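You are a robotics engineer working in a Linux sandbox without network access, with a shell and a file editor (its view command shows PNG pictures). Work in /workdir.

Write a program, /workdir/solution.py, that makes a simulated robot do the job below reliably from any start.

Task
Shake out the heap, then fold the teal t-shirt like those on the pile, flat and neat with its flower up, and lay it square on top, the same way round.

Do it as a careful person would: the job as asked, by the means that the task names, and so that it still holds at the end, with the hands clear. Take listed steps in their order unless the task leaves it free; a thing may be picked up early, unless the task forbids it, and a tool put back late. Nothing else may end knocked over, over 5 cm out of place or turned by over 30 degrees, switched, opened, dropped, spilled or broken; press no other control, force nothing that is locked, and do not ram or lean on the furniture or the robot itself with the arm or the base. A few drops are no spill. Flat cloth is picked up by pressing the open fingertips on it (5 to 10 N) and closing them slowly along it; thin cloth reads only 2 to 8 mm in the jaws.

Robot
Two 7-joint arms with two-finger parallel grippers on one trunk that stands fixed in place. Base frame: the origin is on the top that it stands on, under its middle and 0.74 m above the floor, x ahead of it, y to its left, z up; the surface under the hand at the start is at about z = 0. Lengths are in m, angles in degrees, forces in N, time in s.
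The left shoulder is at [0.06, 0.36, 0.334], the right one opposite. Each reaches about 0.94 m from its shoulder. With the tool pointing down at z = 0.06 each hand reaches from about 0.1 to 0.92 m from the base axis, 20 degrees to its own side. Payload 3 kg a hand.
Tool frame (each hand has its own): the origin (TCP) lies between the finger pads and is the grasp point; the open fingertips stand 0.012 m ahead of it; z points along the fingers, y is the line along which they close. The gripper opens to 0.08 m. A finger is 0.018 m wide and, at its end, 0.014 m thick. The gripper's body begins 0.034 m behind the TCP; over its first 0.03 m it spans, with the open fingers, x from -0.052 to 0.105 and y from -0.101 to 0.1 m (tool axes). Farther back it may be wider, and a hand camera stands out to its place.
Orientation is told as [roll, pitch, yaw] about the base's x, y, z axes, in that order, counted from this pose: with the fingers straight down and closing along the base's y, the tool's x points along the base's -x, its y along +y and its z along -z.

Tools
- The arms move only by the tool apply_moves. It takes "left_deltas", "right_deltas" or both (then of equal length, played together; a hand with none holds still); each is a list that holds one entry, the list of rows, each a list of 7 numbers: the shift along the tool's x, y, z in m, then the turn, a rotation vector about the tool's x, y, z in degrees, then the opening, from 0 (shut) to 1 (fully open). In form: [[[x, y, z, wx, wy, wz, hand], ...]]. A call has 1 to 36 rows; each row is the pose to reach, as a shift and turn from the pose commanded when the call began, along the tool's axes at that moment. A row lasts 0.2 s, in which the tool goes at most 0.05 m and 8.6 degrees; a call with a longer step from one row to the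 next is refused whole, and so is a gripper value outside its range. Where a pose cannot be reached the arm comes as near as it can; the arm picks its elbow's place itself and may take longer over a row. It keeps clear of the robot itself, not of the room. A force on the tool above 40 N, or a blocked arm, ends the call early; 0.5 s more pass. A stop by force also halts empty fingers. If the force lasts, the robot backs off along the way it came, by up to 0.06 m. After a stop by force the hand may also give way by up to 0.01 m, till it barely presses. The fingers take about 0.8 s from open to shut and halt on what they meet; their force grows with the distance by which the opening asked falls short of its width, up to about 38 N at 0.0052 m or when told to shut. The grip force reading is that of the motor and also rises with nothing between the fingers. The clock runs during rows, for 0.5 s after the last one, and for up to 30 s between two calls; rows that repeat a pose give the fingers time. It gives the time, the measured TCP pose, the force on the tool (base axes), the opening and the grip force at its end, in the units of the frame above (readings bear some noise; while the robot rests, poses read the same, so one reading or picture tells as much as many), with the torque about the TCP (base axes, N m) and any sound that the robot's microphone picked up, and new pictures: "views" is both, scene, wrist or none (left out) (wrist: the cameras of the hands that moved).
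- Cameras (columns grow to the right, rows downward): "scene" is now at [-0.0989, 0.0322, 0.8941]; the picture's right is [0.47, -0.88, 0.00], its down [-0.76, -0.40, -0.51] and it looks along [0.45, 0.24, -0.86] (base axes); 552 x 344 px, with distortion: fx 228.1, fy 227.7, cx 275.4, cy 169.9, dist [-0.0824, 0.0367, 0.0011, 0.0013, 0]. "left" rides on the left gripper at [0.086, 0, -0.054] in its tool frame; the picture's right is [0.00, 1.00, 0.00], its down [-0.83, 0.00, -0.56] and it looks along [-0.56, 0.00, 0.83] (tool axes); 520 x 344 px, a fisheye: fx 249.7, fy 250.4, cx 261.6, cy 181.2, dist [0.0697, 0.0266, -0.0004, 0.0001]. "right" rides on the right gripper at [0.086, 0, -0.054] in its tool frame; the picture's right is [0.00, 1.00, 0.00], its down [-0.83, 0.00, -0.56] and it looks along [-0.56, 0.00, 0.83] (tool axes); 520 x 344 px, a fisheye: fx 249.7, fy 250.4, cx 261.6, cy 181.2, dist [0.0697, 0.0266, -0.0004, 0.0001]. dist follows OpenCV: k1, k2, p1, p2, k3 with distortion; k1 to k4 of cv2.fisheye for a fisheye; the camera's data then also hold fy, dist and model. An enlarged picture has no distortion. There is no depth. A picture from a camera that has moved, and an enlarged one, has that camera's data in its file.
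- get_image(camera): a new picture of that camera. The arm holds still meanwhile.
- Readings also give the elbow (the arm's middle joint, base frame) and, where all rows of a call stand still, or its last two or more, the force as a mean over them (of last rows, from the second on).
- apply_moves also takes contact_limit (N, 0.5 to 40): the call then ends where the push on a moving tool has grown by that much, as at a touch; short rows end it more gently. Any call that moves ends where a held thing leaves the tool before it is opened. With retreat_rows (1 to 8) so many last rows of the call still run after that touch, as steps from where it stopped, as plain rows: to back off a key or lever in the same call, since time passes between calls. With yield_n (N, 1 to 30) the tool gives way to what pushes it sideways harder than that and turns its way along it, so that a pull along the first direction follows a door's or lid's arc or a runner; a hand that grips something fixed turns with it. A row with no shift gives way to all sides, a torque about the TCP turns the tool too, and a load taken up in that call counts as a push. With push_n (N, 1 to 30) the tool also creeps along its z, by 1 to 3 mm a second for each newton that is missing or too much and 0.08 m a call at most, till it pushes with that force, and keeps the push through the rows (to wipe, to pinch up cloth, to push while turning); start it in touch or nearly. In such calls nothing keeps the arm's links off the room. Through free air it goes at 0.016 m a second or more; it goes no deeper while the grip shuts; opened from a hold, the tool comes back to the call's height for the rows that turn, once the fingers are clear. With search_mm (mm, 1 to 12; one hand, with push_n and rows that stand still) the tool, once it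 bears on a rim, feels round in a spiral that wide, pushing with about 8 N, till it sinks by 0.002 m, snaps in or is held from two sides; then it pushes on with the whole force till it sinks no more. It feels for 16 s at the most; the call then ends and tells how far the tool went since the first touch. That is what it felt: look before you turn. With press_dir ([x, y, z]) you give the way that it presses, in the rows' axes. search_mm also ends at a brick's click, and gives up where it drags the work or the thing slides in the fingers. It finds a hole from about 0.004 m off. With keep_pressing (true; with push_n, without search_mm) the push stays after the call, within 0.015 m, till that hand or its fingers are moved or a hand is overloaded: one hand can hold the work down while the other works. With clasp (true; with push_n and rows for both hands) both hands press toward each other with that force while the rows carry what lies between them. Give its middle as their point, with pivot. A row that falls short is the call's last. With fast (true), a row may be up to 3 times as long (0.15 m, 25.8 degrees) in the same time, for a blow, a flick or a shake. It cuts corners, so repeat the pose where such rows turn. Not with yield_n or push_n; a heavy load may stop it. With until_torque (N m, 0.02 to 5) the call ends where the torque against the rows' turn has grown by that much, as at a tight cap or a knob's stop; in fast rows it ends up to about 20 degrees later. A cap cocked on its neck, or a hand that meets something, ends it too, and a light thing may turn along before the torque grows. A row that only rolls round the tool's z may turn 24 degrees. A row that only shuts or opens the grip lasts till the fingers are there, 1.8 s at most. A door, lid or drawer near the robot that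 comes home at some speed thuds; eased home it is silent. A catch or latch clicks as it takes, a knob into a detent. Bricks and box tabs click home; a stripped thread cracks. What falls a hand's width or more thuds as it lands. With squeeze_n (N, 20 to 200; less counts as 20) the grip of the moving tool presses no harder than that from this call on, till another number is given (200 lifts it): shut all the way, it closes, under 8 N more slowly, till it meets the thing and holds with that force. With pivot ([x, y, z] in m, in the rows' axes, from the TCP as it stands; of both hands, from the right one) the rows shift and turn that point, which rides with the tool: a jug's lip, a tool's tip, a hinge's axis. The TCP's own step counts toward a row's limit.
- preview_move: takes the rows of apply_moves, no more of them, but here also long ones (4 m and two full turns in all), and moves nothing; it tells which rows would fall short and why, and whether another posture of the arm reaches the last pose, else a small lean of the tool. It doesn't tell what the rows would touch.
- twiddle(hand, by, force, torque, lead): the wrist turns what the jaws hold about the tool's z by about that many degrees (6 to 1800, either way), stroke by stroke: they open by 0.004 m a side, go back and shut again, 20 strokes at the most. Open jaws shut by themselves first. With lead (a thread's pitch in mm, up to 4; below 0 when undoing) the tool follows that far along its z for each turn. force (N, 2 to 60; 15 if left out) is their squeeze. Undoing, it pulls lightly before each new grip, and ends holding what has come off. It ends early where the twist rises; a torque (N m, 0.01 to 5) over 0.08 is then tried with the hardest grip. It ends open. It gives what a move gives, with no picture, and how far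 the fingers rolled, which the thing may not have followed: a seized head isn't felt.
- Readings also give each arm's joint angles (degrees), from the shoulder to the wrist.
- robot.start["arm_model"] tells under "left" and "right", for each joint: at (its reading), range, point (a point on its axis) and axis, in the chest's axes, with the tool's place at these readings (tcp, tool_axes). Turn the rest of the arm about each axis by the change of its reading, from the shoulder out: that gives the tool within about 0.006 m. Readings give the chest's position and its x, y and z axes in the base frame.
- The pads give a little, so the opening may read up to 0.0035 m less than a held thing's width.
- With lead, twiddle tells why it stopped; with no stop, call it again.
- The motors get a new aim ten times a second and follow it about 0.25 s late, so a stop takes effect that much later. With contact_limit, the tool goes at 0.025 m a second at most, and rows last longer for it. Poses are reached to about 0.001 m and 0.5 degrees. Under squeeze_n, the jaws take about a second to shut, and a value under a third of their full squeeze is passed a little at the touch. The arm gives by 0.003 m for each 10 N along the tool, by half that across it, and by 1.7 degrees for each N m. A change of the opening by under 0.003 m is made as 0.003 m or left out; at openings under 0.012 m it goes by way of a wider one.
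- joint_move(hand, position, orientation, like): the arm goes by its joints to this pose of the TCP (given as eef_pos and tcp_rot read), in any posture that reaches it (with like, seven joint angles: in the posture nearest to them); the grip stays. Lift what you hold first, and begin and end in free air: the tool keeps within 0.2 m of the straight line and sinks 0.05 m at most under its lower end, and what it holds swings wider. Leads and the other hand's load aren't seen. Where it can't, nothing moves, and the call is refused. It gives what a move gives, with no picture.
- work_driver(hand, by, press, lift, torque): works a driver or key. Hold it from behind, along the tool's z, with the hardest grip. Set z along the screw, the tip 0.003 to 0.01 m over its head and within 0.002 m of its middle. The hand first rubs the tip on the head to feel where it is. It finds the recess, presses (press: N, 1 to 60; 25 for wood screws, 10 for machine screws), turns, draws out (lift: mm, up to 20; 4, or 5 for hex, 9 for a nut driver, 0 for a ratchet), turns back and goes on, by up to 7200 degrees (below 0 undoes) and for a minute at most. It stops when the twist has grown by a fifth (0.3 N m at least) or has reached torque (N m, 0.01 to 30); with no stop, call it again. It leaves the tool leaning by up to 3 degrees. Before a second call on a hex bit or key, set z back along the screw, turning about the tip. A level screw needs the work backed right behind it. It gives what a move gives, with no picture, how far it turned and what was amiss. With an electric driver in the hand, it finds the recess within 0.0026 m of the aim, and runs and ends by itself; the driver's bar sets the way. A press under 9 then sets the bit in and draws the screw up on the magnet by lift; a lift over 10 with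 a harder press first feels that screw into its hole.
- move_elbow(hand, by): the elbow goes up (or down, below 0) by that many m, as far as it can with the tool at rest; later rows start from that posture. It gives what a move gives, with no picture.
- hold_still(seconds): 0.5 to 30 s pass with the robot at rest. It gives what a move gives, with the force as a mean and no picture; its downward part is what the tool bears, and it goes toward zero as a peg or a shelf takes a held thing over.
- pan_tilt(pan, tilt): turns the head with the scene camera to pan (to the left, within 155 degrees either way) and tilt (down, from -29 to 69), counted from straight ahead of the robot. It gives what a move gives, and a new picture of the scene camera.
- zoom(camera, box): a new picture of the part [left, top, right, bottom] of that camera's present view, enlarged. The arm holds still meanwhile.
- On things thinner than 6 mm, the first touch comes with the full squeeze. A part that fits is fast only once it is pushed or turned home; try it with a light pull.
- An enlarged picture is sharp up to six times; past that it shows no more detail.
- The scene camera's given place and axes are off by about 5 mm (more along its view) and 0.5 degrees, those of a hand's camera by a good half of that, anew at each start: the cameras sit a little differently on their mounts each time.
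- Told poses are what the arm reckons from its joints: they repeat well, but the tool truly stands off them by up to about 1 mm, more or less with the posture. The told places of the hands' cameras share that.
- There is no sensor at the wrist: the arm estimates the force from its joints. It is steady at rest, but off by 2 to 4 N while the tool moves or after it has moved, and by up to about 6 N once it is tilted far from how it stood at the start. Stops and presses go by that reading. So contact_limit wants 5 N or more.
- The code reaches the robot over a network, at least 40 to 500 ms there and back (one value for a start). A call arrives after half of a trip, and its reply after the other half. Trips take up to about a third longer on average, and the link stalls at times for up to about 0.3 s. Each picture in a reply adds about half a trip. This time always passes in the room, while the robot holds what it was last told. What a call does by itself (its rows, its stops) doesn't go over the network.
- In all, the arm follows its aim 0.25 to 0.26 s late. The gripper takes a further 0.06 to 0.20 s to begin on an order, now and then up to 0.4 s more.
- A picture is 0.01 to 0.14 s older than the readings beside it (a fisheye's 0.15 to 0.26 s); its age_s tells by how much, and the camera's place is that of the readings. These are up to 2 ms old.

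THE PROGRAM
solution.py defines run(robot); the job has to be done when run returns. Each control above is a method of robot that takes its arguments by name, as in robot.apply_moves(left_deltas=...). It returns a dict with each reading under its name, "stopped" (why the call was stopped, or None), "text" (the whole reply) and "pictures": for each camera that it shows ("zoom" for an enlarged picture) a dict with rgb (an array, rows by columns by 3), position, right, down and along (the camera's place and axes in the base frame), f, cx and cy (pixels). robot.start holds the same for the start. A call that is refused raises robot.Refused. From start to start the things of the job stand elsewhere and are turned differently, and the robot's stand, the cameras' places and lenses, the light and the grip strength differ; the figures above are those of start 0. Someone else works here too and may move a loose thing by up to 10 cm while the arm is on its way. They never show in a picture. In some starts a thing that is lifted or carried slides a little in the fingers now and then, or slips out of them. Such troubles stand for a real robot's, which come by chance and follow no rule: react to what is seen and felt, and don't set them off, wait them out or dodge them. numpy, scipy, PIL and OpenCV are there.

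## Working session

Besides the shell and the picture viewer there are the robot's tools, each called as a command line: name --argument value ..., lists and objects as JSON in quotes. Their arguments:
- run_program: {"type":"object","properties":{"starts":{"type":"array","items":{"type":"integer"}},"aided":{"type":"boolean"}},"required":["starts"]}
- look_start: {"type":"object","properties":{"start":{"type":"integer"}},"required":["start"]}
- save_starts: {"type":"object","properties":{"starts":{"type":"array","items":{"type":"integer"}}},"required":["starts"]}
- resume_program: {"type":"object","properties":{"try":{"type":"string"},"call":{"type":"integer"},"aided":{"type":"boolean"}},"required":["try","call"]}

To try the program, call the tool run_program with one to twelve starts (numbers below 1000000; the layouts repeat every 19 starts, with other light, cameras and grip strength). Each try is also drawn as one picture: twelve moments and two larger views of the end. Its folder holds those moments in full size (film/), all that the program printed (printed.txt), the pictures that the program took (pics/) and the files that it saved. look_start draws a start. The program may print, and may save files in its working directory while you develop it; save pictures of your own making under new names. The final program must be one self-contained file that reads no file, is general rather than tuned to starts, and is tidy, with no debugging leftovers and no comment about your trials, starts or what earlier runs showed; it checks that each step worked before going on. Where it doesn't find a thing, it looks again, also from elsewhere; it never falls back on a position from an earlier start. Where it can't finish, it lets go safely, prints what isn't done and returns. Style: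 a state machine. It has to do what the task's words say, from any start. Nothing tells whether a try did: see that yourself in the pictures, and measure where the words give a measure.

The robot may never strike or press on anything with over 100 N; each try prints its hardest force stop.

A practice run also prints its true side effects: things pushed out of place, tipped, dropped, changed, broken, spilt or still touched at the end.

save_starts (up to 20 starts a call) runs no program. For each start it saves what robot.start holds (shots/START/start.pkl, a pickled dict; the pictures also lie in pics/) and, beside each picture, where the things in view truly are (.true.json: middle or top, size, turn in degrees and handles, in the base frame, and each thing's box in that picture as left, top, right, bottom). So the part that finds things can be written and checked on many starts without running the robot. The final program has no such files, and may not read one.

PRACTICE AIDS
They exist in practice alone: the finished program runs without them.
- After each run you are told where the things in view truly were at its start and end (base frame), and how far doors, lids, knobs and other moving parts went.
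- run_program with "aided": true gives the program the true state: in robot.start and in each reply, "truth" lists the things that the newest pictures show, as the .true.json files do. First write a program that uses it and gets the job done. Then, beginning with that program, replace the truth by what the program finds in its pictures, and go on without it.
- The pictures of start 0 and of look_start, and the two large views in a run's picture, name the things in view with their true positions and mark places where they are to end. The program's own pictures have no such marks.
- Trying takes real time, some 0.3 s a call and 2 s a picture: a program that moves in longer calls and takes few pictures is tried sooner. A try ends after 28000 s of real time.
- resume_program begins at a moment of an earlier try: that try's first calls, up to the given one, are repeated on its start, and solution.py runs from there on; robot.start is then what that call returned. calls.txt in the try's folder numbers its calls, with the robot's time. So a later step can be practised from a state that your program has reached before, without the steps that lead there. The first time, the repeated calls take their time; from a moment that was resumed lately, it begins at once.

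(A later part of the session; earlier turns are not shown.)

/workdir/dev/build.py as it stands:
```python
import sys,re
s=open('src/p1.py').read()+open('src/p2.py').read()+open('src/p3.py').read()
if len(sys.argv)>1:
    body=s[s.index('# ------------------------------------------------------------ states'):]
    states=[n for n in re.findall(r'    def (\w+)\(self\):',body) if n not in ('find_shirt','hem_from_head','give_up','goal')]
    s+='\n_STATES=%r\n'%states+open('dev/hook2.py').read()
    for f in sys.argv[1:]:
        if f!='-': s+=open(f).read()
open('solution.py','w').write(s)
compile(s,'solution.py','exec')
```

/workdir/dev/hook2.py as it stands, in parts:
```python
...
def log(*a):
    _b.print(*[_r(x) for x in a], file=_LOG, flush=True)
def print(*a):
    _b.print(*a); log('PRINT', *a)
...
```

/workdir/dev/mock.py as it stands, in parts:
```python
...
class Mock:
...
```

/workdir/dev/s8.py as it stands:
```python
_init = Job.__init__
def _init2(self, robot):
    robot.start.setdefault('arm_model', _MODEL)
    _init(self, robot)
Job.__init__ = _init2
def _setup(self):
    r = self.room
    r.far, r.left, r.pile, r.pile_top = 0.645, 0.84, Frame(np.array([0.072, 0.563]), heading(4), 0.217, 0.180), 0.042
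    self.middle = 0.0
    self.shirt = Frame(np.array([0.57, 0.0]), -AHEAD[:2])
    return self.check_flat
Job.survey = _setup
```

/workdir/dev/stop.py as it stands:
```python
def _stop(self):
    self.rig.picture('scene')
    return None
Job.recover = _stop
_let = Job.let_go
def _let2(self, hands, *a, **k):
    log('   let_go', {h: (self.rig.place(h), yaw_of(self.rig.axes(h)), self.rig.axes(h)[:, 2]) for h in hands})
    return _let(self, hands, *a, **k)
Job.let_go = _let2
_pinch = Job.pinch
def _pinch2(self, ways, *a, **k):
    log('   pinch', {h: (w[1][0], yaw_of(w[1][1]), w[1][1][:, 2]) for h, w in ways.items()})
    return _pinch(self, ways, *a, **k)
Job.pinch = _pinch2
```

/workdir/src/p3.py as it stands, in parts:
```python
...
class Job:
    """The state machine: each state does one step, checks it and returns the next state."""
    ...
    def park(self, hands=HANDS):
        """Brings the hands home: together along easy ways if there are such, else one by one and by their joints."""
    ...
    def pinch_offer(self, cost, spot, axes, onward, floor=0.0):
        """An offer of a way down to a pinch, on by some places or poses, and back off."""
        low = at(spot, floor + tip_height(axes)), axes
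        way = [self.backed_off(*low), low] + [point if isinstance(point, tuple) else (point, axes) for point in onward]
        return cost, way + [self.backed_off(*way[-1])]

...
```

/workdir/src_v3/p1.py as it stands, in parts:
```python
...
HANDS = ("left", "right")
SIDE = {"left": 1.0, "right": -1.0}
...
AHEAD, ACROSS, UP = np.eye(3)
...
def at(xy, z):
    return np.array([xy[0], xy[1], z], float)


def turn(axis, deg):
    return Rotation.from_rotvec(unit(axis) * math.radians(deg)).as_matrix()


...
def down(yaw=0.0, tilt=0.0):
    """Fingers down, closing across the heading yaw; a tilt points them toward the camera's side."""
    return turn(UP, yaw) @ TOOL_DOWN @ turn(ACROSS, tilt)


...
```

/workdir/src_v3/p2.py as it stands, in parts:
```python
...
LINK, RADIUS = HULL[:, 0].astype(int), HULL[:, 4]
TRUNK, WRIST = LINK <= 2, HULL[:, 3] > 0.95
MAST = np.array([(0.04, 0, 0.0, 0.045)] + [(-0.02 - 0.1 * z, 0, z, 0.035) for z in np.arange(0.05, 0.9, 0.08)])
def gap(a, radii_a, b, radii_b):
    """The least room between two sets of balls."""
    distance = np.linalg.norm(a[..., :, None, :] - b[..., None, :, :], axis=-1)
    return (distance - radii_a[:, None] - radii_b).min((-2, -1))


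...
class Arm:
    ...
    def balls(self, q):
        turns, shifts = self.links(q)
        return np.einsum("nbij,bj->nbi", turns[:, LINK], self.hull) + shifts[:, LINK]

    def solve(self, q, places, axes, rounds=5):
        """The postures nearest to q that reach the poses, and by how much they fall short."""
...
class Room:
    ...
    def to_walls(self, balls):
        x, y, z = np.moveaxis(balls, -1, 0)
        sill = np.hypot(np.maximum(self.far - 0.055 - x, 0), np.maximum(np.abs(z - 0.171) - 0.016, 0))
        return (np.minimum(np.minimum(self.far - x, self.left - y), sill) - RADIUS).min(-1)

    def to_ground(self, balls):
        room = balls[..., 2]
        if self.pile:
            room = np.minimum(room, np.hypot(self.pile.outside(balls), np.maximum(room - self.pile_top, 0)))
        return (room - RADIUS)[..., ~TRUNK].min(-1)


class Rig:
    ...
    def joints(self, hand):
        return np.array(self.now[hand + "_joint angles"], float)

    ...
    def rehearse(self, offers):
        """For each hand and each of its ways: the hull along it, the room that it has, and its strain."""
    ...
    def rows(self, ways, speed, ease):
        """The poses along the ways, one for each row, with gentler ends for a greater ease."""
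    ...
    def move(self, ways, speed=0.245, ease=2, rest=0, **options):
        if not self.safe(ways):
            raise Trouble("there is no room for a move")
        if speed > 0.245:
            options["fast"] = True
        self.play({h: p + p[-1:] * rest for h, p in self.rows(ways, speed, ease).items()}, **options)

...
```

View /workdir/runs/023_start8/film.png

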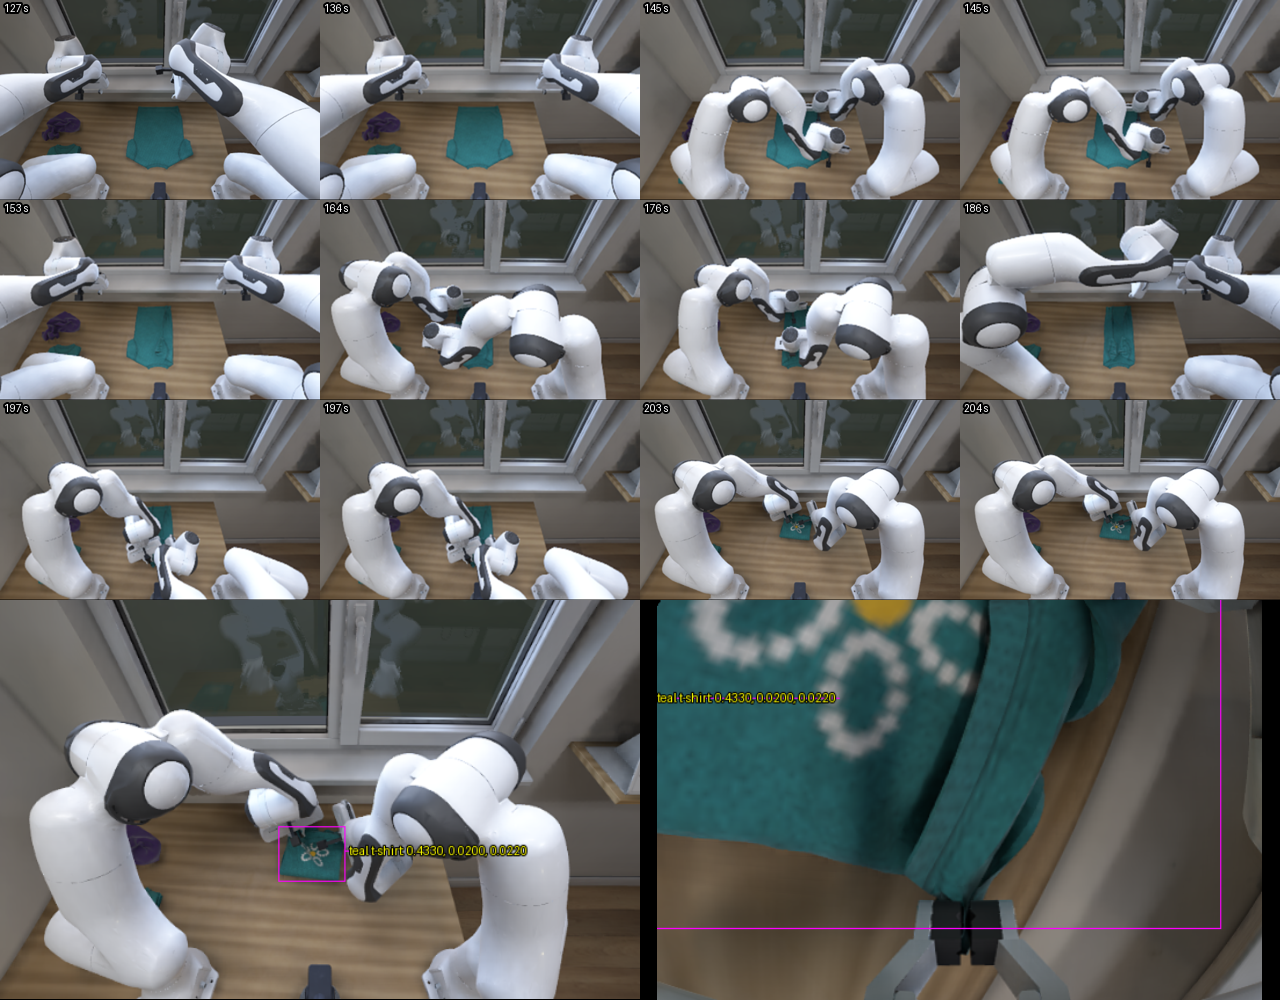

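```bash
cd /workdir; cat dev/mock.py; grep -A8 "STATE fold_half" runs/020_start8/log.txt | cut -c1-250; cat runs/023_start8/calls.txt | tail -8 | cut -c1-300
```

```text
"""Offline dry run: kinematic robot, painted pictures, scripted cloth."""
import sys,pickle,json,time
exec(open('src/p1.py').read()+open('src/p2.py').read()+open('src/p3.py').read())
PILES={0:(.163,.562,-17),1:None}
def dens(P,n=12):
    P=np.array(P,float); return np.vstack([np.linspace(a,b,n,endpoint=False) for a,b in zip(P,np.roll(P,-1,0))])
def shirt_poly(tuck):
    t=[(0.27,0.18),(0.36,0.18)] if tuck else [(0.27,0.205),(0.33,0.24)]
    h=[(0,0.157),(0.26,0.157)]+t+[(0.39,0.135),(0.44,0.055),(0.425,0)]
    return h+[(u,-v) for u,v in h[-2::-1]]
class Refused(Exception): pass
class Mock:
    Refused=Refused
    def __init__(s,n,case):
        s.start=pickle.load(open(f'shots/{n}/start.pkl','rb')); s.case=case
        s.arms={h:Arm(s.start,h) for h in HANDS}; s.q={h:np.array([s.start[h+'_joint angles']]) for h in HANDS}
        s.w={h:0.08 for h in HANDS}; s.t=0; s.head=s.start['head pan, tilt']
        T=json.load(open(f'shots/{n}/pics/000_scene.true.json'))['things']; c=np.array(T[0]['centre'][:2])
        s.far=0.645 if c[0]<0.15 else 0.745; s.left=0.545 if c[1]<0 else 0.845
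        import glob
        p=[t for m in (n,n+19) for f in glob.glob(f'shots/{m}/pics/*.true.json') for t in json.load(open(f))['things'] if 'yaw' in t]
        if p: p=max(p,key=lambda t:t['centre'][2]); pc,pa=np.array(p['centre'][:2]),p['yaw']+90
        else:
            b=[as_folded(x) for x in patches(s.start['pictures']['scene'],0.04,Room(s.far,s.left).bounds())]; b=[x for x in b if x][0]; pc,pa=b.point(b.length/2),angle_of(b.along)
        s.pile=Frame(pc-0.106*heading(pa),heading(pa),0.212,0.178)
        s.cloth=[c+0.085*heading(a) for a in range(0,360,30)]; s.cmd={h:s.fk(h) for h in HANDS}
        s.flower=None; s.worst={}; s.state=''; s.room=Room(s.far,s.left,s.pile,0.042); s.calls=0
    def fk(s,h):
        a=s.arms[h]; T,S=a.links(s.q[h]); return T[0,7]@a.tcp+S[0,7],T[0,7]@a.tool
    def reply(s,cams=()):
        s.calls+=1
        r={'t':s.t,'stopped':None,'text':'','pictures':{c:s.paint(c) for c in cams}}
        for h in HANDS:
            p,R=s.fk(h); r[h+'_eef_pos']=p; r[h+'_tcp_rot']=Rotation.from_matrix(R@TOOL_DOWN).as_euler('xyz',degrees=True)
            r[h+'_gripper_width']=s.w[h]; r[h+'_joint angles']=s.q[h][0]
        return r
    def paint(s,cam):
        if cam in HANDS:
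            pic=dict(s.start['pictures'][cam]); p,R=s.fk(cam)
            pic.update(position=p+R@HAND_CAMERA,right=R[:,1],down=R@[-.829,0,-.559],along=R@[-.559,0,.829])
        else:
            pic=dict(s.start['pictures']['scene']); pan,tilt=s.head; R=turn(UP,pan)@turn(ACROSS,tilt)
            pic.update(right=-R[:,1],down=-R[:,2],along=R[:,0])
        H,W=pic['rgb'].shape[:2]; im=np.full((H,W,3),(120,115,110),np.uint8)
        d=rays(pic,np.mgrid[:W,:H].reshape(2,-1).T); g=pic['position']-d*(pic['position'][2]/np.minimum(d[:,2:],-1e-6))
        im[((g[:,0]<s.far)&(g[:,0]>-.1)&(g[:,1]<s.left)&(g[:,1]>s.left-1.24)).reshape(W,H).T]=(160,125,85)
        def poly(P,z,c):
            P=np.insert(dens(P),2,z,axis=1)
            if ((P-pic['position'])@pic['along']).min()>0.03: cv2.fillPoly(im,[np.rint(project(pic,P)*8).astype(np.int32)],c,shift=3)
        def flower(c,z):
            for k in range(5): poly([c+0.025*heading(72*k)+0.011*heading(a) for a in range(0,360,30)],z,(230,230,220))
        if cam in HANDS or s.left<0.6:
            poly(s.pile.corners(),0.042,(40,130,140)); flower(s.pile.point(0.075),0.042)
        if s.cloth is not None: poly(s.cloth,0.006,(40,130,140))
        if s.flower is not None: flower(s.flower,0.01)
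        pic['rgb']=im; return pic
    def note(s):
        b={h:s.arms[h].balls(s.q[h])[0] for h in HANDS}
        v=dict(arms=gap(b['left'],RADIUS,b['right'],RADIUS),wall=min(s.room.to_walls(x) for x in b.values()),gnd=min(s.room.to_ground(x) for x in b.values()),q6=min(q[0,5] for q in s.q.values()),own=min(gap(x[WRIST],RADIUS[WRIST],x[TRUNK],RADIUS[TRUNK]) for x in b.values()))
        w=s.worst.setdefault(s.state,{})
        for k in v: w[k]=min(w.get(k,9),v[k])
    def apply_moves(s,views=None,fast=False,push_n=None,**k):
        hs=[h for h in HANDS if h+'_deltas' in k]; n=len(k[hs[0]+'_deltas'][0]); assert n<=36
        base=dict(s.cmd)
        for i in range(n):
            for h in hs:
                row=k[h+'_deltas'][0][i]; assert 0<=row[6]<=1
                p=base[h][0]+base[h][1]@row[:3]; R=base[h][1]@Rotation.from_rotvec(row[3:6],degrees=True).as_matrix()
                f=3 if fast else 1
                if np.linalg.norm(p-s.cmd[h][0])>0.05*f or np.degrees(Rotation.from_matrix(R.T@s.cmd[h][1]).magnitude())>8.6*f: raise Refused('step')
                s.cmd[h]=p,R
                s.q[h],m=s.arms[h].solve(s.q[h],(p-(0.008*UP if push_n else 0))[None],R[None],8); s.w[h]=max(0.003,row[6]*JAW)
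                w=s.worst.setdefault(s.state,{}); w['miss']=min(w.get('miss',0),-m[0])
            s.note(); s.t+=0.2
        if push_n:
            for h in hs: s.cmd[h]=s.fk(h)
        s.t+=0.7
        return s.reply(hs if views else ())
    def get_image(s,camera): return s.reply([camera])
    def pan_tilt(s,pan,tilt): s.head=pan,tilt; return s.reply(['scene'])
    def zoom(s,camera,box): return {'pictures':{'zoom':s.paint('scene')}}
    def move_elbow(s,hand,by):
        s.q[hand]=s.arms[hand].upright(*s.fk(hand))[None]; s.t+=2; print('   elbow',hand,s.state); return s.reply()
    def joint_move(s,hand,position,orientation,like):
        s.swings=getattr(s,'swings',0)+1
        for q in np.linspace(s.q[hand][0],like,20): s.q[hand]=q[None]; s.note()
        s.cmd[hand]=s.fk(hand); s.t+=2; return s.reply()
_choose=Rig.choose
DEBUG=[False]
def why(rig,offers):
    res=rig.rehearse({h:[w for _,w in o] for h,o in offers.items()})
    for h in offers:
        balls,room,strain=res[h]; print('   why unreachable',int(np.isinf(strain).sum())); room=np.where(np.isinf(strain),-9+room,room)
        i=int(np.argmax(room)); b=balls[i]
        terms=dict(wall=rig.room.to_walls(b)-.015,own=gap(b[:,WRIST],RADIUS[WRIST],b[:,TRUNK],RADIUS[TRUNK])-.02,mast=gap(b[:,WRIST],RADIUS[WRIST],MAST[:,:3],MAST[:,3])-.01,gnd=3*rig.room.to_ground(b))
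        w=offers[h][i][1]
        print('   why',h,'ok',int((room>=0).sum()),'/',len(room),'best',round(room[i],3),'cost',offers[h][i][0],{k:(round(float(v.min()),3),int(v.argmin())) for k,v in terms.items()},'of',len(b),np.round(w[1 if len(w)>1 else 0][0],3))
    g=[(gap(res['left'][0][i],RADIUS,res['right'][0][j],RADIUS),i,j) for i in (np.where((res['left'][1]>=0)&np.isfinite(res['left'][2]))[0] if 'left' in offers else [0])[:120] for j in (np.where((res['right'][1]>=0)&np.isfinite(res['right'][2]))[0] if 'right' in offers else [0])[:120]]
    if g: x=max(g,key=lambda x:x[0].min()); k=int(x[0].argmin()); a,b=res['left'][0][x[1],k],res['right'][0][x[2],k]; d=cdist(a,b)-RADIUS[:,None]-RADIUS; print('   why arms',np.round(x[0],3).tolist(),np.unravel_index(d.argmin(),d.shape),a[-6].round(2),b[-6].round(2))
def choose(self,offers,*a):
    r=_choose(self,offers,*a)
    if r is None and DEBUG[0] and not a: why(self,offers)
    return r
Rig.choose=choose
_safe=Rig.safe
def safe(self,ways):
    r=_safe(self,ways)
    if not r and DEBUG[0]: why(self,{h:[(0,w)] for h,w in ways.items()}); print({h:self.joints(h).round() for h in HANDS},{h:yaw_of(self.axes(h)) for h in HANDS})
    return r
Rig.safe=safe
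def dry(n,case,verbose=False):
    DEBUG[0]=verbose; m=Mock(n,case); job=Job(m); G=globals(); job.check_stack=lambda:None
    G['hanging_outline']=lambda pic,grip: np.rint(project(pic,np.array([grip,grip-(0.47 if job.passes else 0.3)*UP,grip-0.1*ACROSS]))).astype(int)
    G['lowest_tip']=lambda sc,a,b,grip: grip+[-0.03,0.03*(-1)**n,-(0.43 if job.passes else 0.24)]
    orig=job.let_go
    m.hem=np.array([-1.,0]); Patch.seam=lambda p,f: 0.05*(f.along@m.hem>0.9); G['flower_shows']=lambda p,g: False
    def let_go(hands,*a,**k):
        L,R=[job.rig.place(h)[:2] for h in HANDS]; st=m.state; c=(L+R)/2; m.flower=None
        if st=='spread_by_corners':
            j=1 if n%2 else -1; m.cloth=[c+[x,j*y] for x,y in ((-.01,.26),(.05,.2),(.18,.05),(.25,-.07),(.27,-.14),(.15,-.15),(.03,-.2),(-.01,-.26))]
        elif st=='spread_by_sleeves':
            m.cloth=[c+p for p in ((-.01,.235),(.05,.2),(.06,.157),(.33,.157),(.33,-.157),(.06,-.157),(.05,-.2),(-.01,-.235))]
            if case in 'F': m.flower=c+[0.06,0]
            m.hem=np.array([-1.,0])
            if case in 'STUV' and not hasattr(m,'did'):
                m.did=1
                m.hem=heading((90,-90,70,-110)['STUV'.index(case)]+10*(n%3-1)); f=Frame(c+[0.18,0]-0.2*m.hem,m.hem); m.cloth=[f.point(*p) for p in shirt_poly(1)]
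                if n%2: m.flower=f.point(0.28)
        elif st in ('lay_face_down','turn_round'):
            d=np.array([-1.,0] if st=='lay_face_down' else [0,-1.]); m.hem=d; m.f=Frame(c-0.02*d,d); m.P=np.array(shirt_poly(n%2)); m.cloth=[m.f.point(*p) for p in m.P]
            if case=='R' and not hasattr(m,'did'): m.did=1; m.f=Frame(c-0.025*d,d); m.cloth=[m.f.point(min(p[0],0.37),p[1]*0.94) for p in m.P]
            if st=='turn_round': m.flower=m.f.point(0.29)
        elif st=='fold_side':
            sd=job.sides_left[0]; m.P[:,1]=sd*np.minimum(sd*m.P[:,1],job.crease(m.P[:,0])); m.cloth=[m.f.point(*p) for p in m.P]
        elif st=='fold_half':
            m.cloth=[c+p for p in ((-.19,.09),(.02,.092),(.03,.05),(.03,-.05),(.02,-.092),(-.19,-.09))]; m.flower=c+[-0.12,0]
        elif st=='tow': m.cloth=None
        if verbose: print('   release',st,[(h,np.round(job.rig.place(h),3).tolist(),round(yaw_of(job.rig.axes(h))),round(math.degrees(math.acos(min(1,-job.rig.axes(h)[2,2]))))) for h in hands])
        orig(hands,*a,**k)
    job.let_go=let_go
    state=job.survey; out=[]
    while state:
        m.state=state.__name__; t=time.time(); t0=m.t
        try: state=state()
        except Trouble as e:
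            import traceback
            print(n,case,'TROUBLE in',m.state,e,[f.name+':%d'%f.lineno for f in traceback.extract_tb(e.__traceback__)][1:]); return job,m
        if verbose: print(m.state,'cpu %.1f sim %.0f'%(time.time()-t,m.t-t0),{k:round(float(v),3) for k,v in m.worst.get(m.state,{}).items()})
    print(n,case,'turned'*('turn_round' in m.worst),job.spreads,getattr(m,'swings',0),'ok t=%.0f calls=%d middle=%.2f top=%.3f'%(m.t,m.calls,job.middle,job.room.pile_top),{k:(round(float(min(w[k] for w in m.worst.values())),3),min(m.worst,key=lambda s:m.worst[s][k])) for k in ('arms','wall','q6','gnd','own')})
    return job,m
if __name__=='__main__':
    ns=[int(a) for a in sys.argv[2:]]
    for n in ns:
        for case in sys.argv[1].replace('v',''): dry(n,case,'v' in sys.argv[1])
STATE fold_half after call 24 wall 995
#25 TRUE {"corners":[[0.183,0.097,0.009],[0.179,-0.068,0.006],[0.599,-0.077,0.002],[0.59,0.083,0.002]],"top_z":0.036,"own_corners":[[0.592,0.068,0.024],[0.586,-0.061,0.022],[0.247,-0.011,0.014],[0.26,0.077,0.023]],"lies_open":0.51,"neck":[0.175,0.01,
#26 TRUE {"corners":[[0.183,0.097,0.009],[0.179,-0.068,0.006],[0.599,-0.077,0.002],[0.59,0.083,0.002]],"top_z":0.036,"own_corners":[[0.592,0.068,0.024],[0.586,-0.061,0.022],[0.247,-0.011,0.014],[0.26,0.077,0.023]],"lies_open":0.51,"neck":[0.175,0.01,
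   hem_from_head -0.002
   pinch {'left': [[0.2, 0.082, 0.018], 38.942, [-0.511, -0.492, -0.704]], 'right': [[0.199, -0.058, 0.017], 88.942, [0.079, -0.26, -0.962]]}
#27 apply n=8 t=196.9 w=1002 | l 0.234 0.116 0.063 F 1.4 0.9 -1.4 w 0.0446 q 27 9 10 161 71 46 7 | r 0.191 -0.041 0.085 F 0.6 -1.0 -1.1 w 0.0446 q 31 5 37 156 -24 34 2
#28 apply n=3 t=198.1 w=1007 | l 0.206 0.088 0.024 F 1.6 0.5 -0.8 w 0.0446 q 31 19 14 158 83 41 -1 | r 0.196 -0.057 0.028 F 0.2 -0.1 0.6 w 0.0446 q 35 18 27 155 -44 28 16
#29 apply n=12 t=201.4 w=1032 | l 0.209 0.073 0.018 F 0.9 -0.2 7.1 w 0.0043 q 31 21 15 155 84 40 -0 | r 0.209 -0.059 0.017 F -3.5 0.3 6.3 w 0.0073 q 35 20 24 154 -48 27 17
#30 apply n=10 t=204.1 w=1055 | l 0.244 0.081 0.233 F 1.1 0.3 -1.0 w 0.0043 q 26 -23 11 161 55 66 38 | r 0.244 -0.059 0.233 F 0.0 -0.5 -1.3 w 0.0041 q 33 -22 31 154 -0 57 -28
86 185.6 s apply_moves
87 185.7 s get_image
88 188.6 s apply_moves
89 192.0 s apply_moves
90 193.2 s apply_moves
91 196.8 s apply_moves
92 203.3 s apply_moves
93 203.5 s get_image
```

View /workdir/pics/m.png

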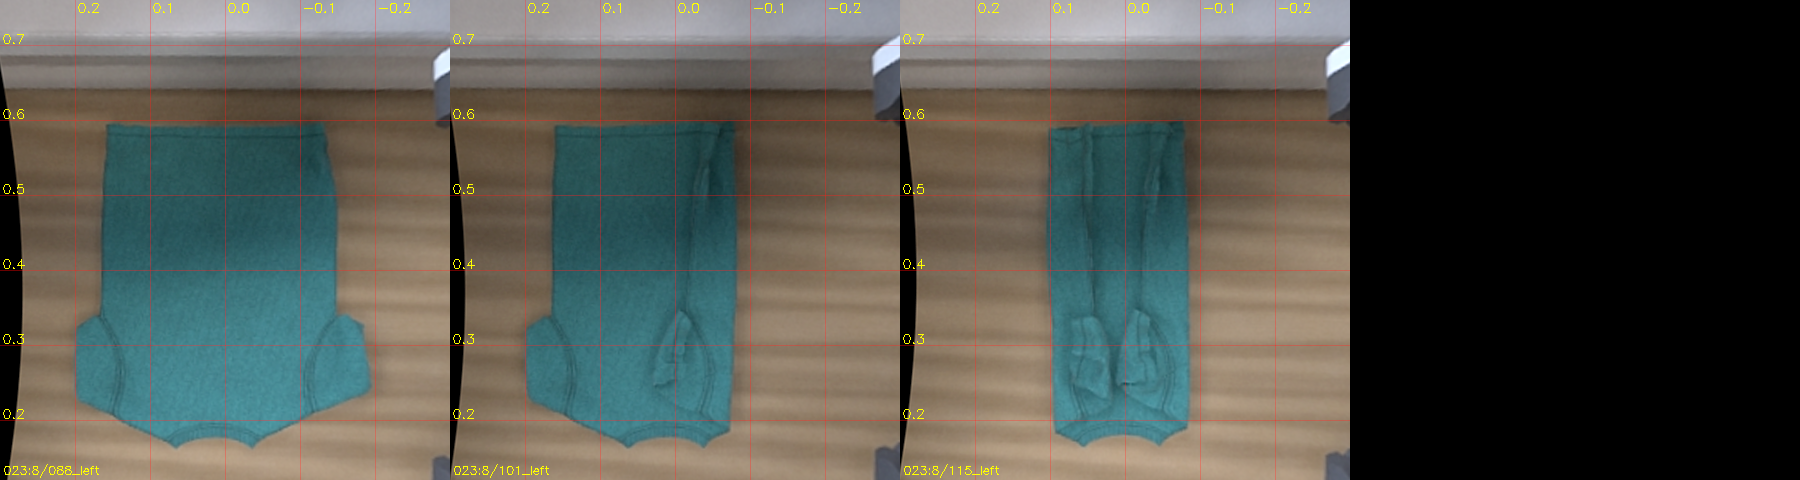

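```bash
cd /workdir; cat > dev/h1.py <<'E'
import sys
sys.argv=['x']
exec(open('dev/mock.py').read().split("if __name__")[0])
np.set_printoptions(precision=3,suppress=True,linewidth=200)
def test(n,y0,x0,far,hemx):
    m=Mock(n,'F'); job=Job(m); job.room.far=far; job.room.left=m.left; job.room.pile=m.pile; job.room.pile_top=0.042; job.middle=y0; job.park(); rig=job.rig
    onward=AHEAD[:2]; spots={h:np.array([x0,y0+0.07*SIDE[h]]) for h in HANDS}
    for skew,tilt,pitch in itertools.product((0,20,35,50),(0,15,30),(0,18)):
        ways={}
        for hand in HANDS:
            end=hemx-x0-0.105
            over = [at(spots[hand] + s * onward, z) for s, z in ((0.025, 0.12), (0.045, 0.235), (end - 0.195, 0.195), (end - 0.125, 0.155), (end - 0.06, 0.1),(end - 0.015, 0.055), (end, 0.04))]
            axes=down(-SIDE[hand]*(90+skew)*1.0,tilt) if skew>=0 else None
            axes=down(-SIDE[hand]*(90-skew),tilt)
            poses = [(p, turn(ACROSS, -pitch * np.interp(k, [1, 5], [0, 1])) @ axes) for k, p in enumerate(over)]
            ways[hand]=[job.pinch_offer(0,spots[hand],axes,poses,0.003)[1]]
        res=rig.rehearse(ways)
        g=gap(res['left'][0][0],RADIUS,res['right'][0][0],RADIUS)
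        b=res['left'][0][0]
        d=cdist(b[g.argmin()],res['right'][0][0][g.argmin()])-RADIUS[:,None]-RADIUS
        print(skew,tilt,pitch,'gap %.3f@%d/%d'%(g.min(),g.argmin(),len(g)),np.unravel_index(d.argmin(),d.shape),[(round(res[h][1][0],3),round(res[h][2][0],1)) for h in HANDS],
          {k:round(float(v.min()),3) for k,v in dict(wall=rig.room.to_walls(b)-.015,own=gap(b[:,WRIST],RADIUS[WRIST],b[:,TRUNK],RADIUS[TRUNK])-.02,mast=gap(b[:,WRIST],RADIUS[WRIST],MAST[:,:3],MAST[:,3])-.01,gnd=3*rig.room.to_ground(b[1:])-.015).items()})
test(8,0.0,0.2,0.645,0.59)
E
OMP_NUM_THREADS=1 python3 dev/h1.py
```

```text
0 0 0 gap 0.033@10/26 (np.int64(18), np.int64(15)) [(np.float64(-0.016), np.float64(80.1)), (np.float64(-0.016), np.float64(81.7))] {'wall': -0.016, 'own': 0.034, 'mast': 0.044, 'gnd': 0.134}
0 0 18 gap 0.033@10/26 (np.int64(18), np.int64(15)) [(np.float64(0.015), np.float64(80.1)), (np.float64(0.016), np.float64(120.5))] {'wall': 0.015, 'own': 0.034, 'mast': 0.044, 'gnd': 0.13}
0 15 0 gap -0.095@25/26 (np.int64(18), np.int64(18)) [(np.float64(-0.016), np.float64(8.9)), (np.float64(-0.016), np.float64(11.2))] {'wall': -0.016, 'own': 0.075, 'mast': 0.036, 'gnd': 0.133}
0 15 18 gap -0.095@25/26 (np.int64(18), np.int64(18)) [(np.float64(0.017), np.float64(8.9)), (np.float64(0.016), np.float64(11.2))] {'wall': 0.017, 'own': 0.075, 'mast': 0.036, 'gnd': 0.114}
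0 30 0 gap -0.089@7/27 (np.int64(17), np.int64(17)) [(np.float64(-0.016), np.float64(0.0)), (np.float64(-0.016), np.float64(0.0))] {'wall': -0.016, 'own': 0.111, 'mast': 0.027, 'gnd': 0.116}
0 30 18 gap -0.089@7/27 (np.int64(17), np.int64(17)) [(np.float64(0.015), np.float64(0.0)), (np.float64(0.015), np.float64(0.0))] {'wall': 0.015, 'own': 0.111, 'mast': 0.027, 'gnd': 0.089}
20 0 0 gap 0.027@12/26 (np.int64(20), np.int64(20)) [(np.float64(-0.012), np.float64(80.3)), (np.float64(-0.011), np.float64(inf))] {'wall': -0.012, 'own': 0.033, 'mast': 0.041, 'gnd': 0.134}
20 0 18 gap 0.027@25/26 (np.int64(20), np.int64(20)) [(np.float64(0.02), np.float64(80.3)), (np.float64(0.02), np.float64(inf))] {'wall': 0.02, 'own': 0.033, 'mast': 0.041, 'gnd': 0.134}
20 15 0 gap -0.097@24/26 (np.int64(17), np.int64(17)) [(np.float64(-0.024), np.float64(6.8)), (np.float64(-0.023), np.float64(9.4))] {'wall': -0.024, 'own': 0.088, 'mast': 0.04, 'gnd': 0.133}
20 15 18 gap -0.097@24/26 (np.int64(17), np.int64(17)) [(np.float64(0.012), np.float64(6.8)), (np.float64(0.012), np.float64(9.4))] {'wall': 0.012, 'own': 0.088, 'mast': 0.04, 'gnd': 0.132}
20 30 0 gap -0.103@16/26 (np.int64(15), np.int64(15)) [(np.float64(-0.035), np.float64(0.0)), (np.float64(-0.035), np.float64(0.0))] {'wall': -0.035, 'own': 0.112, 'mast': 0.038, 'gnd': 0.115}
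20 30 18 gap -0.097@7/26 (np.int64(18), np.int64(18)) [(np.float64(0.003), np.float64(0.0)), (np.float64(0.003), np.float64(0.0))] {'wall': 0.003, 'own': 0.112, 'mast': 0.038, 'gnd': 0.107}
35 0 0 gap -0.011@12/26 (np.int64(27), np.int64(27)) [(np.float64(-0.004), np.float64(80.9)), (np.float64(-0.004), np.float64(inf))] {'wall': -0.004, 'own': 0.032, 'mast': 0.04, 'gnd': 0.134}
35 0 18 gap -0.011@25/26 (np.int64(27), np.int64(27)) [(np.float64(0.027), np.float64(80.9)), (np.float64(0.027), np.float64(inf))] {'wall': 0.027, 'own': 0.032, 'mast': 0.04, 'gnd': 0.134}
35 15 0 gap -0.094@25/26 (np.int64(17), np.int64(17)) [(np.float64(-0.023), np.float64(5.9)), (np.float64(-0.023), np.float64(8.7))] {'wall': -0.023, 'own': 0.094, 'mast': 0.046, 'gnd': 0.133}
35 15 18 gap -0.094@25/26 (np.int64(17), np.int64(17)) [(np.float64(0.014), np.float64(5.9)), (np.float64(0.014), np.float64(8.7))] {'wall': 0.014, 'own': 0.094, 'mast': 0.046, 'gnd': 0.133}
35 30 0 gap -0.102@16/26 (np.int64(15), np.int64(15)) [(np.float64(-0.041), np.float64(0.0)), (np.float64(-0.041), np.float64(0.0))] {'wall': -0.041, 'own': 0.112, 'mast': 0.051, 'gnd': 0.115}
35 30 18 gap -0.099@15/26 (np.int64(15), np.int64(15)) [(np.float64(-0.002), np.float64(0.0)), (np.float64(-0.002), np.float64(0.0))] {'wall': -0.002, 'own': 0.112, 'mast': 0.051, 'gnd': 0.115}
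50 0 0 gap -0.037@12/26 (np.int64(20), np.int64(20)) [(np.float64(0.009), np.float64(80.9)), (np.float64(0.009), np.float64(inf))] {'wall': 0.009, 'own': 0.036, 'mast': 0.046, 'gnd': 0.135}
50 0 18 gap -0.037@12/26 (np.int64(20), np.int64(20)) [(np.float64(0.036), np.float64(80.9)), (np.float64(0.032), np.float64(inf))] {'wall': 0.04, 'own': 0.036, 'mast': 0.046, 'gnd': 0.135}
50 15 0 gap -0.065@25/26 (np.int64(17), np.int64(17)) [(np.float64(-0.016), np.float64(5.7)), (np.float64(-0.016), np.float64(8.8))] {'wall': -0.016, 'own': 0.099, 'mast': 0.056, 'gnd': 0.133}
50 15 18 gap -0.065@25/26 (np.int64(17), np.int64(17)) [(np.float64(0.023), np.float64(5.7)), (np.float64(0.023), np.float64(8.8))] {'wall': 0.023, 'own': 0.099, 'mast': 0.056, 'gnd': 0.133}
50 30 0 gap -0.095@9/26 (np.int64(18), np.int64(18)) [(np.float64(-0.041), np.float64(0.0)), (np.float64(-0.041), np.float64(0.0))] {'wall': -0.041, 'own': 0.113, 'mast': 0.065, 'gnd': 0.115}
50 30 18 gap -0.095@9/26 (np.int64(18), np.int64(18)) [(np.float64(-0.0), np.float64(0.0)), (np.float64(-0.0), np.float64(0.0))] {'wall': -0.0, 'own': 0.113, 'mast': 0.065, 'gnd': 0.115}
```

```bash
cd /workdir; cat > dev/k6.py <<'E'
def _trial(self):
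    rig = self.rig
    self.park()
    onward = AHEAD[:2]
    for x0, y0, skew, tilt, pitch in ((0.2, 0.0, 0, 0, 0), (0.2, 0.0, 15, 0, 12), (0.2, 0.0, -15, 0, 12), (0.29, -0.18, 0, 0, 0), (0.29, 0.0, 0, 0, 12)):
        log('TRIAL', x0, y0, skew, tilt, pitch)
        spots = {h: np.array([x0, y0 + 0.07 * SIDE[h]]) for h in HANDS}
        ways = {}
        for hand in HANDS:
            end = min(0.26, 0.47 - x0)
            over = [at(spots[hand] + s * onward, z) for s, z in ((0.02, 0.12), (0.035, 0.25), (end - 0.125, 0.155), (end - 0.06, 0.1), (end, 0.04))]
            axes = down(-SIDE[hand] * (90 - skew), tilt)
            poses = [(p, turn(ACROSS, -pitch * np.interp(k, [1, 4], [0, 1])) @ axes) for k, p in enumerate(over)]
            ways[hand] = self.pinch_offer(0, spots[hand], axes, poses, 0.016)[1]
        model = {h: rig.joints(h)[None] for h in HANDS}
        for k in range(len(ways['left'])):
            step = {h: [(*ways[h][k], 0.4)] for h in HANDS}
            paths = rig.rows(step, 0.245, 1)
            for h in HANDS:
                for p, r, _ in paths[h]:
                    model[h] = rig.arms[h].solve(model[h], p[None], r[None])[0]
            try:
                rig.move(step, ease=1)
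            except Trouble as e:
                log('TROUBLE', str(e)); break
            b = [rig.arms[h].balls(rig.joints(h)[None])[0] for h in HANDS]
            log('   model', [model[h][0].round().astype(int).tolist() for h in HANDS], 'gap', gap(b[0], RADIUS, b[1], RADIUS))
        self.park()
    return None
Job.check_flat = _trial
E
python3 dev/build.py dev/stop.py dev/model.py dev/s8.py dev/k6.py
```

```text
(no output)
```

resume_program --try "019_start8" --call 64

```text
start 8: the program ran to its end; ended at 202 s after 39 calls; force stops 0; side effects: none; picture: runs/024_start8/film.png
truly, at the start (base frame, m): teal t-shirt middle [0.106, 0.091, 0.032], its own corners (two of the hem, then the upper outer ends) [[0.185, 0.095, 0.001], [0.113, 0.086, 0.001], [0.057, 0.189, 0.001], [0.161, 0.014, 0.001]], the middle of its top edge [0.022, 0.113, 0.005], 21% lying open; purple cloth middle [0.417, 0.684, 0.016], its own corners [[0.383, 0.796, 0.001], [0.329, 0.661, 0.013], [0.391, 0.526, 0.022], [0.528, 0.707, 0.001]], 37% lying open; folded teal t-shirt middle [0.181, 0.567, 0.031], turned -86.0 degrees; folded teal t-shirt middle [0.193, 0.573, 0.01], turned -89.0 degrees
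truly, at the end (base frame, m): teal t-shirt middle [0.371, 0.009, 0.004], its own corners (two of the hem, then the upper outer ends) [[0.597, 0.162, 0.002], [0.595, -0.133, 0.002], [0.254, -0.165, 0.001], [0.272, 0.165, 0.001]], the middle of its top edge [0.174, 0.015, 0.002], 91% lying open; window handle middle [0.679, -0.093, 0.587], turned to 0.0 degrees (shut 0.0, open 90.0)
truly, parts that move: window handle turns from 0 (shut) to 90 (open) degrees: 0 at the start, 0 to 0 on the way, 0 at the end
The shirt lies folded on the pile.
```

```bash
cd /workdir; cat runs/024_start8/log.txt | sed -E 's/F [-0-9. ]+w [0-9.]+ //g' | cut -c1-330
```

```text
TRIAL 0.2 0.0 0 0 0
#1 apply n=11 t=133.0 w=9 | l 0.199 0.071 0.098 q 36 -5 32 170 10 15 -32 | r 0.203 -0.069 0.096 q 24 -5 44 169 12 15 -34
   model [[23, -6, 46, 170, 17, 15, -38], [11, -8, 60, 169, 25, 16, -43]] gap 0.038
#2 apply n=2 t=135.1 w=11 | l 0.199 0.070 0.027 q 52 15 3 164 -38 1 2 | r 0.203 -0.070 0.026 q 39 17 11 161 -57 4 17
   model [[46, 15, 7, 163, -48, 2, 10], [39, 16, 12, 162, -56, 4, 16]] gap 0.038
#3 apply n=2 t=136.8 w=14 | l 0.219 0.070 0.120 q 36 -10 30 168 14 21 -39 | r 0.224 -0.070 0.118 q 18 -11 49 168 23 21 -44
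   model [[20, -12, 48, 168, 24, 22, -45], [15, -13, 53, 167, 28, 23, -48]] gap 0.039
#4 apply n=3 t=138.3 w=16 | l 0.234 0.070 0.249 q 38 -33 22 162 16 50 -43 | r 0.237 -0.069 0.249 q 24 -37 37 161 26 53 -51
   model [[25, -37, 36, 161, 26, 54, -51], [22, -39, 40, 161, 29, 55, -54]] gap 0.038
#5 apply n=3 t=139.5 w=17 | l 0.334 0.070 0.155 q 27 -6 21 156 4 30 -46 | r 0.338 -0.070 0.154 q 6 -6 42 156 8 30 -49
   model [[6, -7, 42, 156, 10, 30, -51], [0, -8, 48, 156, 12, 30, -52]] gap 0.038
#6 apply n=2 t=140.6 w=18 | l 0.398 0.071 0.099 q 23 11 16 148 -8 23 -44 | r 0.403 -0.070 0.099 q 3 13 35 146 -19 24 -36
   model [[-1, 13, 38, 147, -20, 24, -35], [-7, 15, 44, 147, -25, 25, -32]] gap 0.038
#7 apply n=2 t=141.8 w=20 | l 0.458 0.071 0.039 q 23 26 11 137 -15 19 -44 | r 0.464 -0.071 0.039 q 8 28 24 135 -31 22 -32
   model [[5, 29, 27, 135, -34, 22, -30], [0, 30, 31, 135, -39, 24, -26]] gap 0.041
#8 apply n=2 t=142.9 w=21 | l 0.459 0.070 0.109 q 19 15 16 139 -9 28 -48 | r 0.463 -0.071 0.109 q 0 18 33 138 -20 29 -40
   model [[-4, 18, 37, 138, -22, 29, -38], [-9, 20, 42, 138, -27, 30, -35]] gap 0.04
#9 apply n=9 t=146.0 w=25 | l 0.419 0.339 0.360 q -4 -35 7 148 4 67 -0 | r 0.420 -0.360 0.360 q -24 -38 21 148 14 69 -12
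#10 joint n=0 t=147.5 w=27 | r 0.420 -0.360 0.360 q 0 -35 0 148 -0 67 0
TRIAL 0.2 0.0 15 0 12
#11 apply n=10 t=150.5 w=30 | l 0.199 0.070 0.098 q 32 -6 36 170 13 15 -19 | r 0.199 -0.070 0.098 q 18 -7 53 170 21 16 -25
   model [[19, -7, 51, 169, 20, 16, -24], [9, -8, 63, 169, 28, 17, -30]] gap 0.039
#12 apply n=2 t=152.3 w=33 | l 0.199 0.070 0.028 q 47 16 5 163 -47 2 24 | r 0.199 -0.070 0.028 q 24 18 25 160 -67 8 40
   model [[44, 16, 8, 163, -51, 3, 27], [37, 16, 13, 162, -57, 4, 32]] gap 0.039
#13 apply n=2 t=154.9 w=36 | l 0.219 0.070 0.120 q 31 -10 35 168 17 21 -25 | r 0.219 -0.070 0.121 q -62 18 113 166 -40 26 14
   model [[19, -12, 49, 168, 25, 22, -31], [14, -13, 54, 167, 29, 23, -34]] gap 0.04
#14 apply n=3 t=156.2 w=37 | l 0.233 0.070 0.249 q 36 -34 25 162 18 51 -30 | r 0.234 -0.070 0.250 q -75 44 132 160 -37 59 13
   model [[24, -38, 37, 161, 27, 54, -37], [21, -39, 40, 161, 30, 55, -39]] gap 0.04
#15 apply n=3 t=157.4 w=39 | l 0.334 0.070 0.155 q 21 -7 27 158 1 26 -28 | r 0.334 -0.070 0.156 q -62 20 104 155 -42 34 2
   model [[2, -9, 47, 158, 8, 26, -33], [-3, -10, 53, 158, 11, 26, -35]] gap 0.039
#16 apply n=2 t=158.8 w=40 | l 0.399 0.070 0.099 q 17 11 20 150 -31 16 -8 | r 0.400 -0.069 0.101 q -21 19 55 147 -54 24 7
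   model [[-5, 14, 40, 148, -43, 19, 0], [-10, 15, 45, 148, -47, 21, 2]] gap 0.039
#17 apply n=2 t=160.0 w=42 | l 0.459 0.070 0.039 q 26 26 5 138 -52 10 6 | r 0.459 -0.070 0.040 q -8 33 37 135 -76 24 20
   model [[6, 28, 24, 136, -68, 18, 16], [2, 29, 28, 135, -70, 19, 17]] gap 0.04
#18 apply n=2 t=161.1 w=43 | l 0.444 0.070 0.108 q 18 13 16 145 -38 16 -6 | r 0.444 -0.070 0.109 q -18 20 50 142 -59 25 8
   model [[-2, 16, 35, 143, -49, 20, 2], [-7, 17, 39, 143, -52, 21, 3]] gap 0.039
#19 apply n=8 t=164.9 w=46 | l 0.420 0.339 0.360 q -2 -35 5 148 3 67 1 | r 0.419 -0.360 0.359 q -35 -41 30 147 20 71 -18
#20 joint n=0 t=166.7 w=49 | r 0.420 -0.360 0.360 q -0 -35 0 148 0 67 0
TRIAL 0.2 0.0 -15 0 12
#21 apply n=13 t=170.2 w=54 | l 0.199 0.070 0.098 q 35 -5 33 170 11 15 -48 | r 0.199 -0.070 0.098 q 20 -7 49 170 18 16 -53
   model [[22, -6, 47, 169, 18, 15, -53], [10, -8, 62, 169, 27, 17, -59]] gap 0.04
#22 apply n=2 t=171.9 w=57 | l 0.200 0.070 0.027 q 50 15 3 164 -44 1 -8 | r 0.200 -0.070 0.028 q 35 16 15 161 -60 5 4
   model [[45, 16, 7, 163, -49, 2, -4], [37, 16, 13, 162, -57, 4, 2]] gap 0.04
#23 apply n=2 t=173.9 w=59 | l 0.219 0.070 0.119 q 34 -10 31 168 15 21 -54 | r 0.220 -0.070 0.120 q 13 -14 56 167 30 23 -64
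   model [[20, -12, 48, 168, 24, 22, -60], [15, -13, 54, 167, 29, 23, -64]] gap 0.039
#24 apply n=3 t=175.2 w=61 | l 0.234 0.070 0.249 q 37 -34 24 162 17 50 -59 | r 0.235 -0.070 0.250 q 21 -39 40 161 30 55 -69
   model [[25, -37, 36, 161, 27, 54, -66], [21, -39, 40, 161, 30, 55, -69]] gap 0.04
#25 apply n=3 t=176.4 w=62 | l 0.335 0.070 0.154 q 23 -7 25 158 0 26 -58 | r 0.335 -0.070 0.155 q -2 -9 52 158 10 26 -64
   model [[3, -9, 46, 158, 8, 26, -62], [-3, -10, 53, 158, 11, 26, -65]] gap 0.038
#26 apply n=2 t=177.7 w=64 | l 0.400 0.070 0.099 q 19 11 18 150 -30 16 -39 | r 0.400 -0.070 0.100 q -2 13 38 149 -41 19 -32
   model [[-4, 13, 39, 148, -43, 19, -31], [-10, 15, 45, 148, -46, 21, -28]] gap 0.038
#27 apply n=2 t=179.5 w=66 | l 0.459 0.070 0.039 q 27 26 4 138 -51 10 -25 | r 0.459 -0.070 0.040 q 9 28 21 136 -66 16 -15
   model [[7, 28, 23, 136, -67, 17, -14], [2, 29, 28, 135, -70, 19, -13]] gap 0.038
#28 apply n=2 t=180.6 w=68 | l 0.444 0.070 0.108 q 19 13 15 145 -37 16 -36 | r 0.445 -0.070 0.108 q 1 15 32 144 -48 19 -29
   model [[-1, 15, 34, 143, -48, 20, -29], [-7, 17, 39, 143, -52, 21, -27]] gap 0.04
#29 apply n=10 t=184.1 w=72 | l 0.420 0.340 0.359 q -5 -35 7 148 5 67 -1 | r 0.420 -0.360 0.361 q -24 -38 21 148 14 69 -12
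#30 joint n=0 t=185.7 w=74 | r 0.420 -0.360 0.360 q -0 -35 0 148 0 67 0
TRIAL 0.29 -0.18 0 0 0
TROUBLE there is no room for a move
TRIAL 0.29 0.0 0 0 12
#31 apply n=11 t=188.8 w=78 | l 0.289 0.070 0.097 q 28 2 23 161 -2 17 -37 | r 0.289 -0.069 0.098 q 36 1 15 162 -0 17 -38
   model [[27, 2, 24, 161, -2, 17, -37], [36, 1, 15, 161, -1, 17, -38]] gap 0.04
#32 apply n=2 t=189.9 w=79 | l 0.290 0.070 0.027 q 37 18 8 158 -25 6 -20 | r 0.289 -0.070 0.029 q 42 17 5 158 -16 5 -27
   model [[35, 18, 9, 157, -29, 6, -17], [41, 17, 5, 158, -19, 5, -24]] gap 0.04
#33 apply n=2 t=190.9 w=81 | l 0.310 0.070 0.119 q 20 -2 29 160 3 22 -43 | r 0.309 -0.070 0.120 q 30 -2 20 160 3 22 -43
   model [[12, -2, 38, 159, 3, 22, -43], [24, -2, 26, 159, 2, 22, -42]] gap 0.042
#34 apply n=3 t=192.2 w=83 | l 0.325 0.070 0.249 q 23 -22 25 153 12 48 -52 | r 0.324 -0.070 0.251 q 33 -21 15 153 8 47 -48
   model [[14, -24, 34, 153, 18, 49, -56], [25, -22, 23, 153, 11, 48, -51]] gap 0.035
#35 apply n=2 t=194.1 w=85 | l 0.344 0.070 0.155 q 17 -6 30 157 0 26 -43 | r 0.344 -0.070 0.155 q 29 -6 18 157 -3 26 -42
   model [[5, -7, 43, 157, 4, 26, -46], [19, -6, 28, 157, 0, 26, -43]] gap 0.04
#36 apply n=2 t=195.9 w=88 | l 0.408 0.070 0.099 q 14 12 22 148 -33 17 -24 | r 0.409 -0.070 0.101 q 25 11 12 149 -26 15 -28
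   model [[-1, 14, 36, 147, -41, 19, -18], [14, 12, 23, 148, -33, 17, -24]] gap 0.041
#37 apply n=2 t=197.1 w=89 | l 0.469 0.070 0.039 q 24 26 6 137 -51 11 -11 | r 0.468 -0.069 0.040 q 33 26 -2 138 -43 8 -17
   model [[9, 28, 20, 135, -64, 16, -3], [21, 26, 8, 136, -54, 12, -9]] gap 0.038
#38 apply n=2 t=198.2 w=90 | l 0.453 0.070 0.107 q 17 14 16 143 -38 17 -22 | r 0.454 -0.069 0.109 q 26 13 8 144 -33 16 -25
   model [[1, 16, 31, 142, -47, 20, -16], [14, 14, 19, 143, -40, 17, -21]] gap 0.04
#39 apply n=9 t=201.6 w=94 | l 0.420 0.340 0.359 q -6 -35 8 148 5 67 -1 | r 0.420 -0.360 0.360 q 1 -35 -1 148 -0 67 0
PRINT The shirt lies folded on the pile.
```

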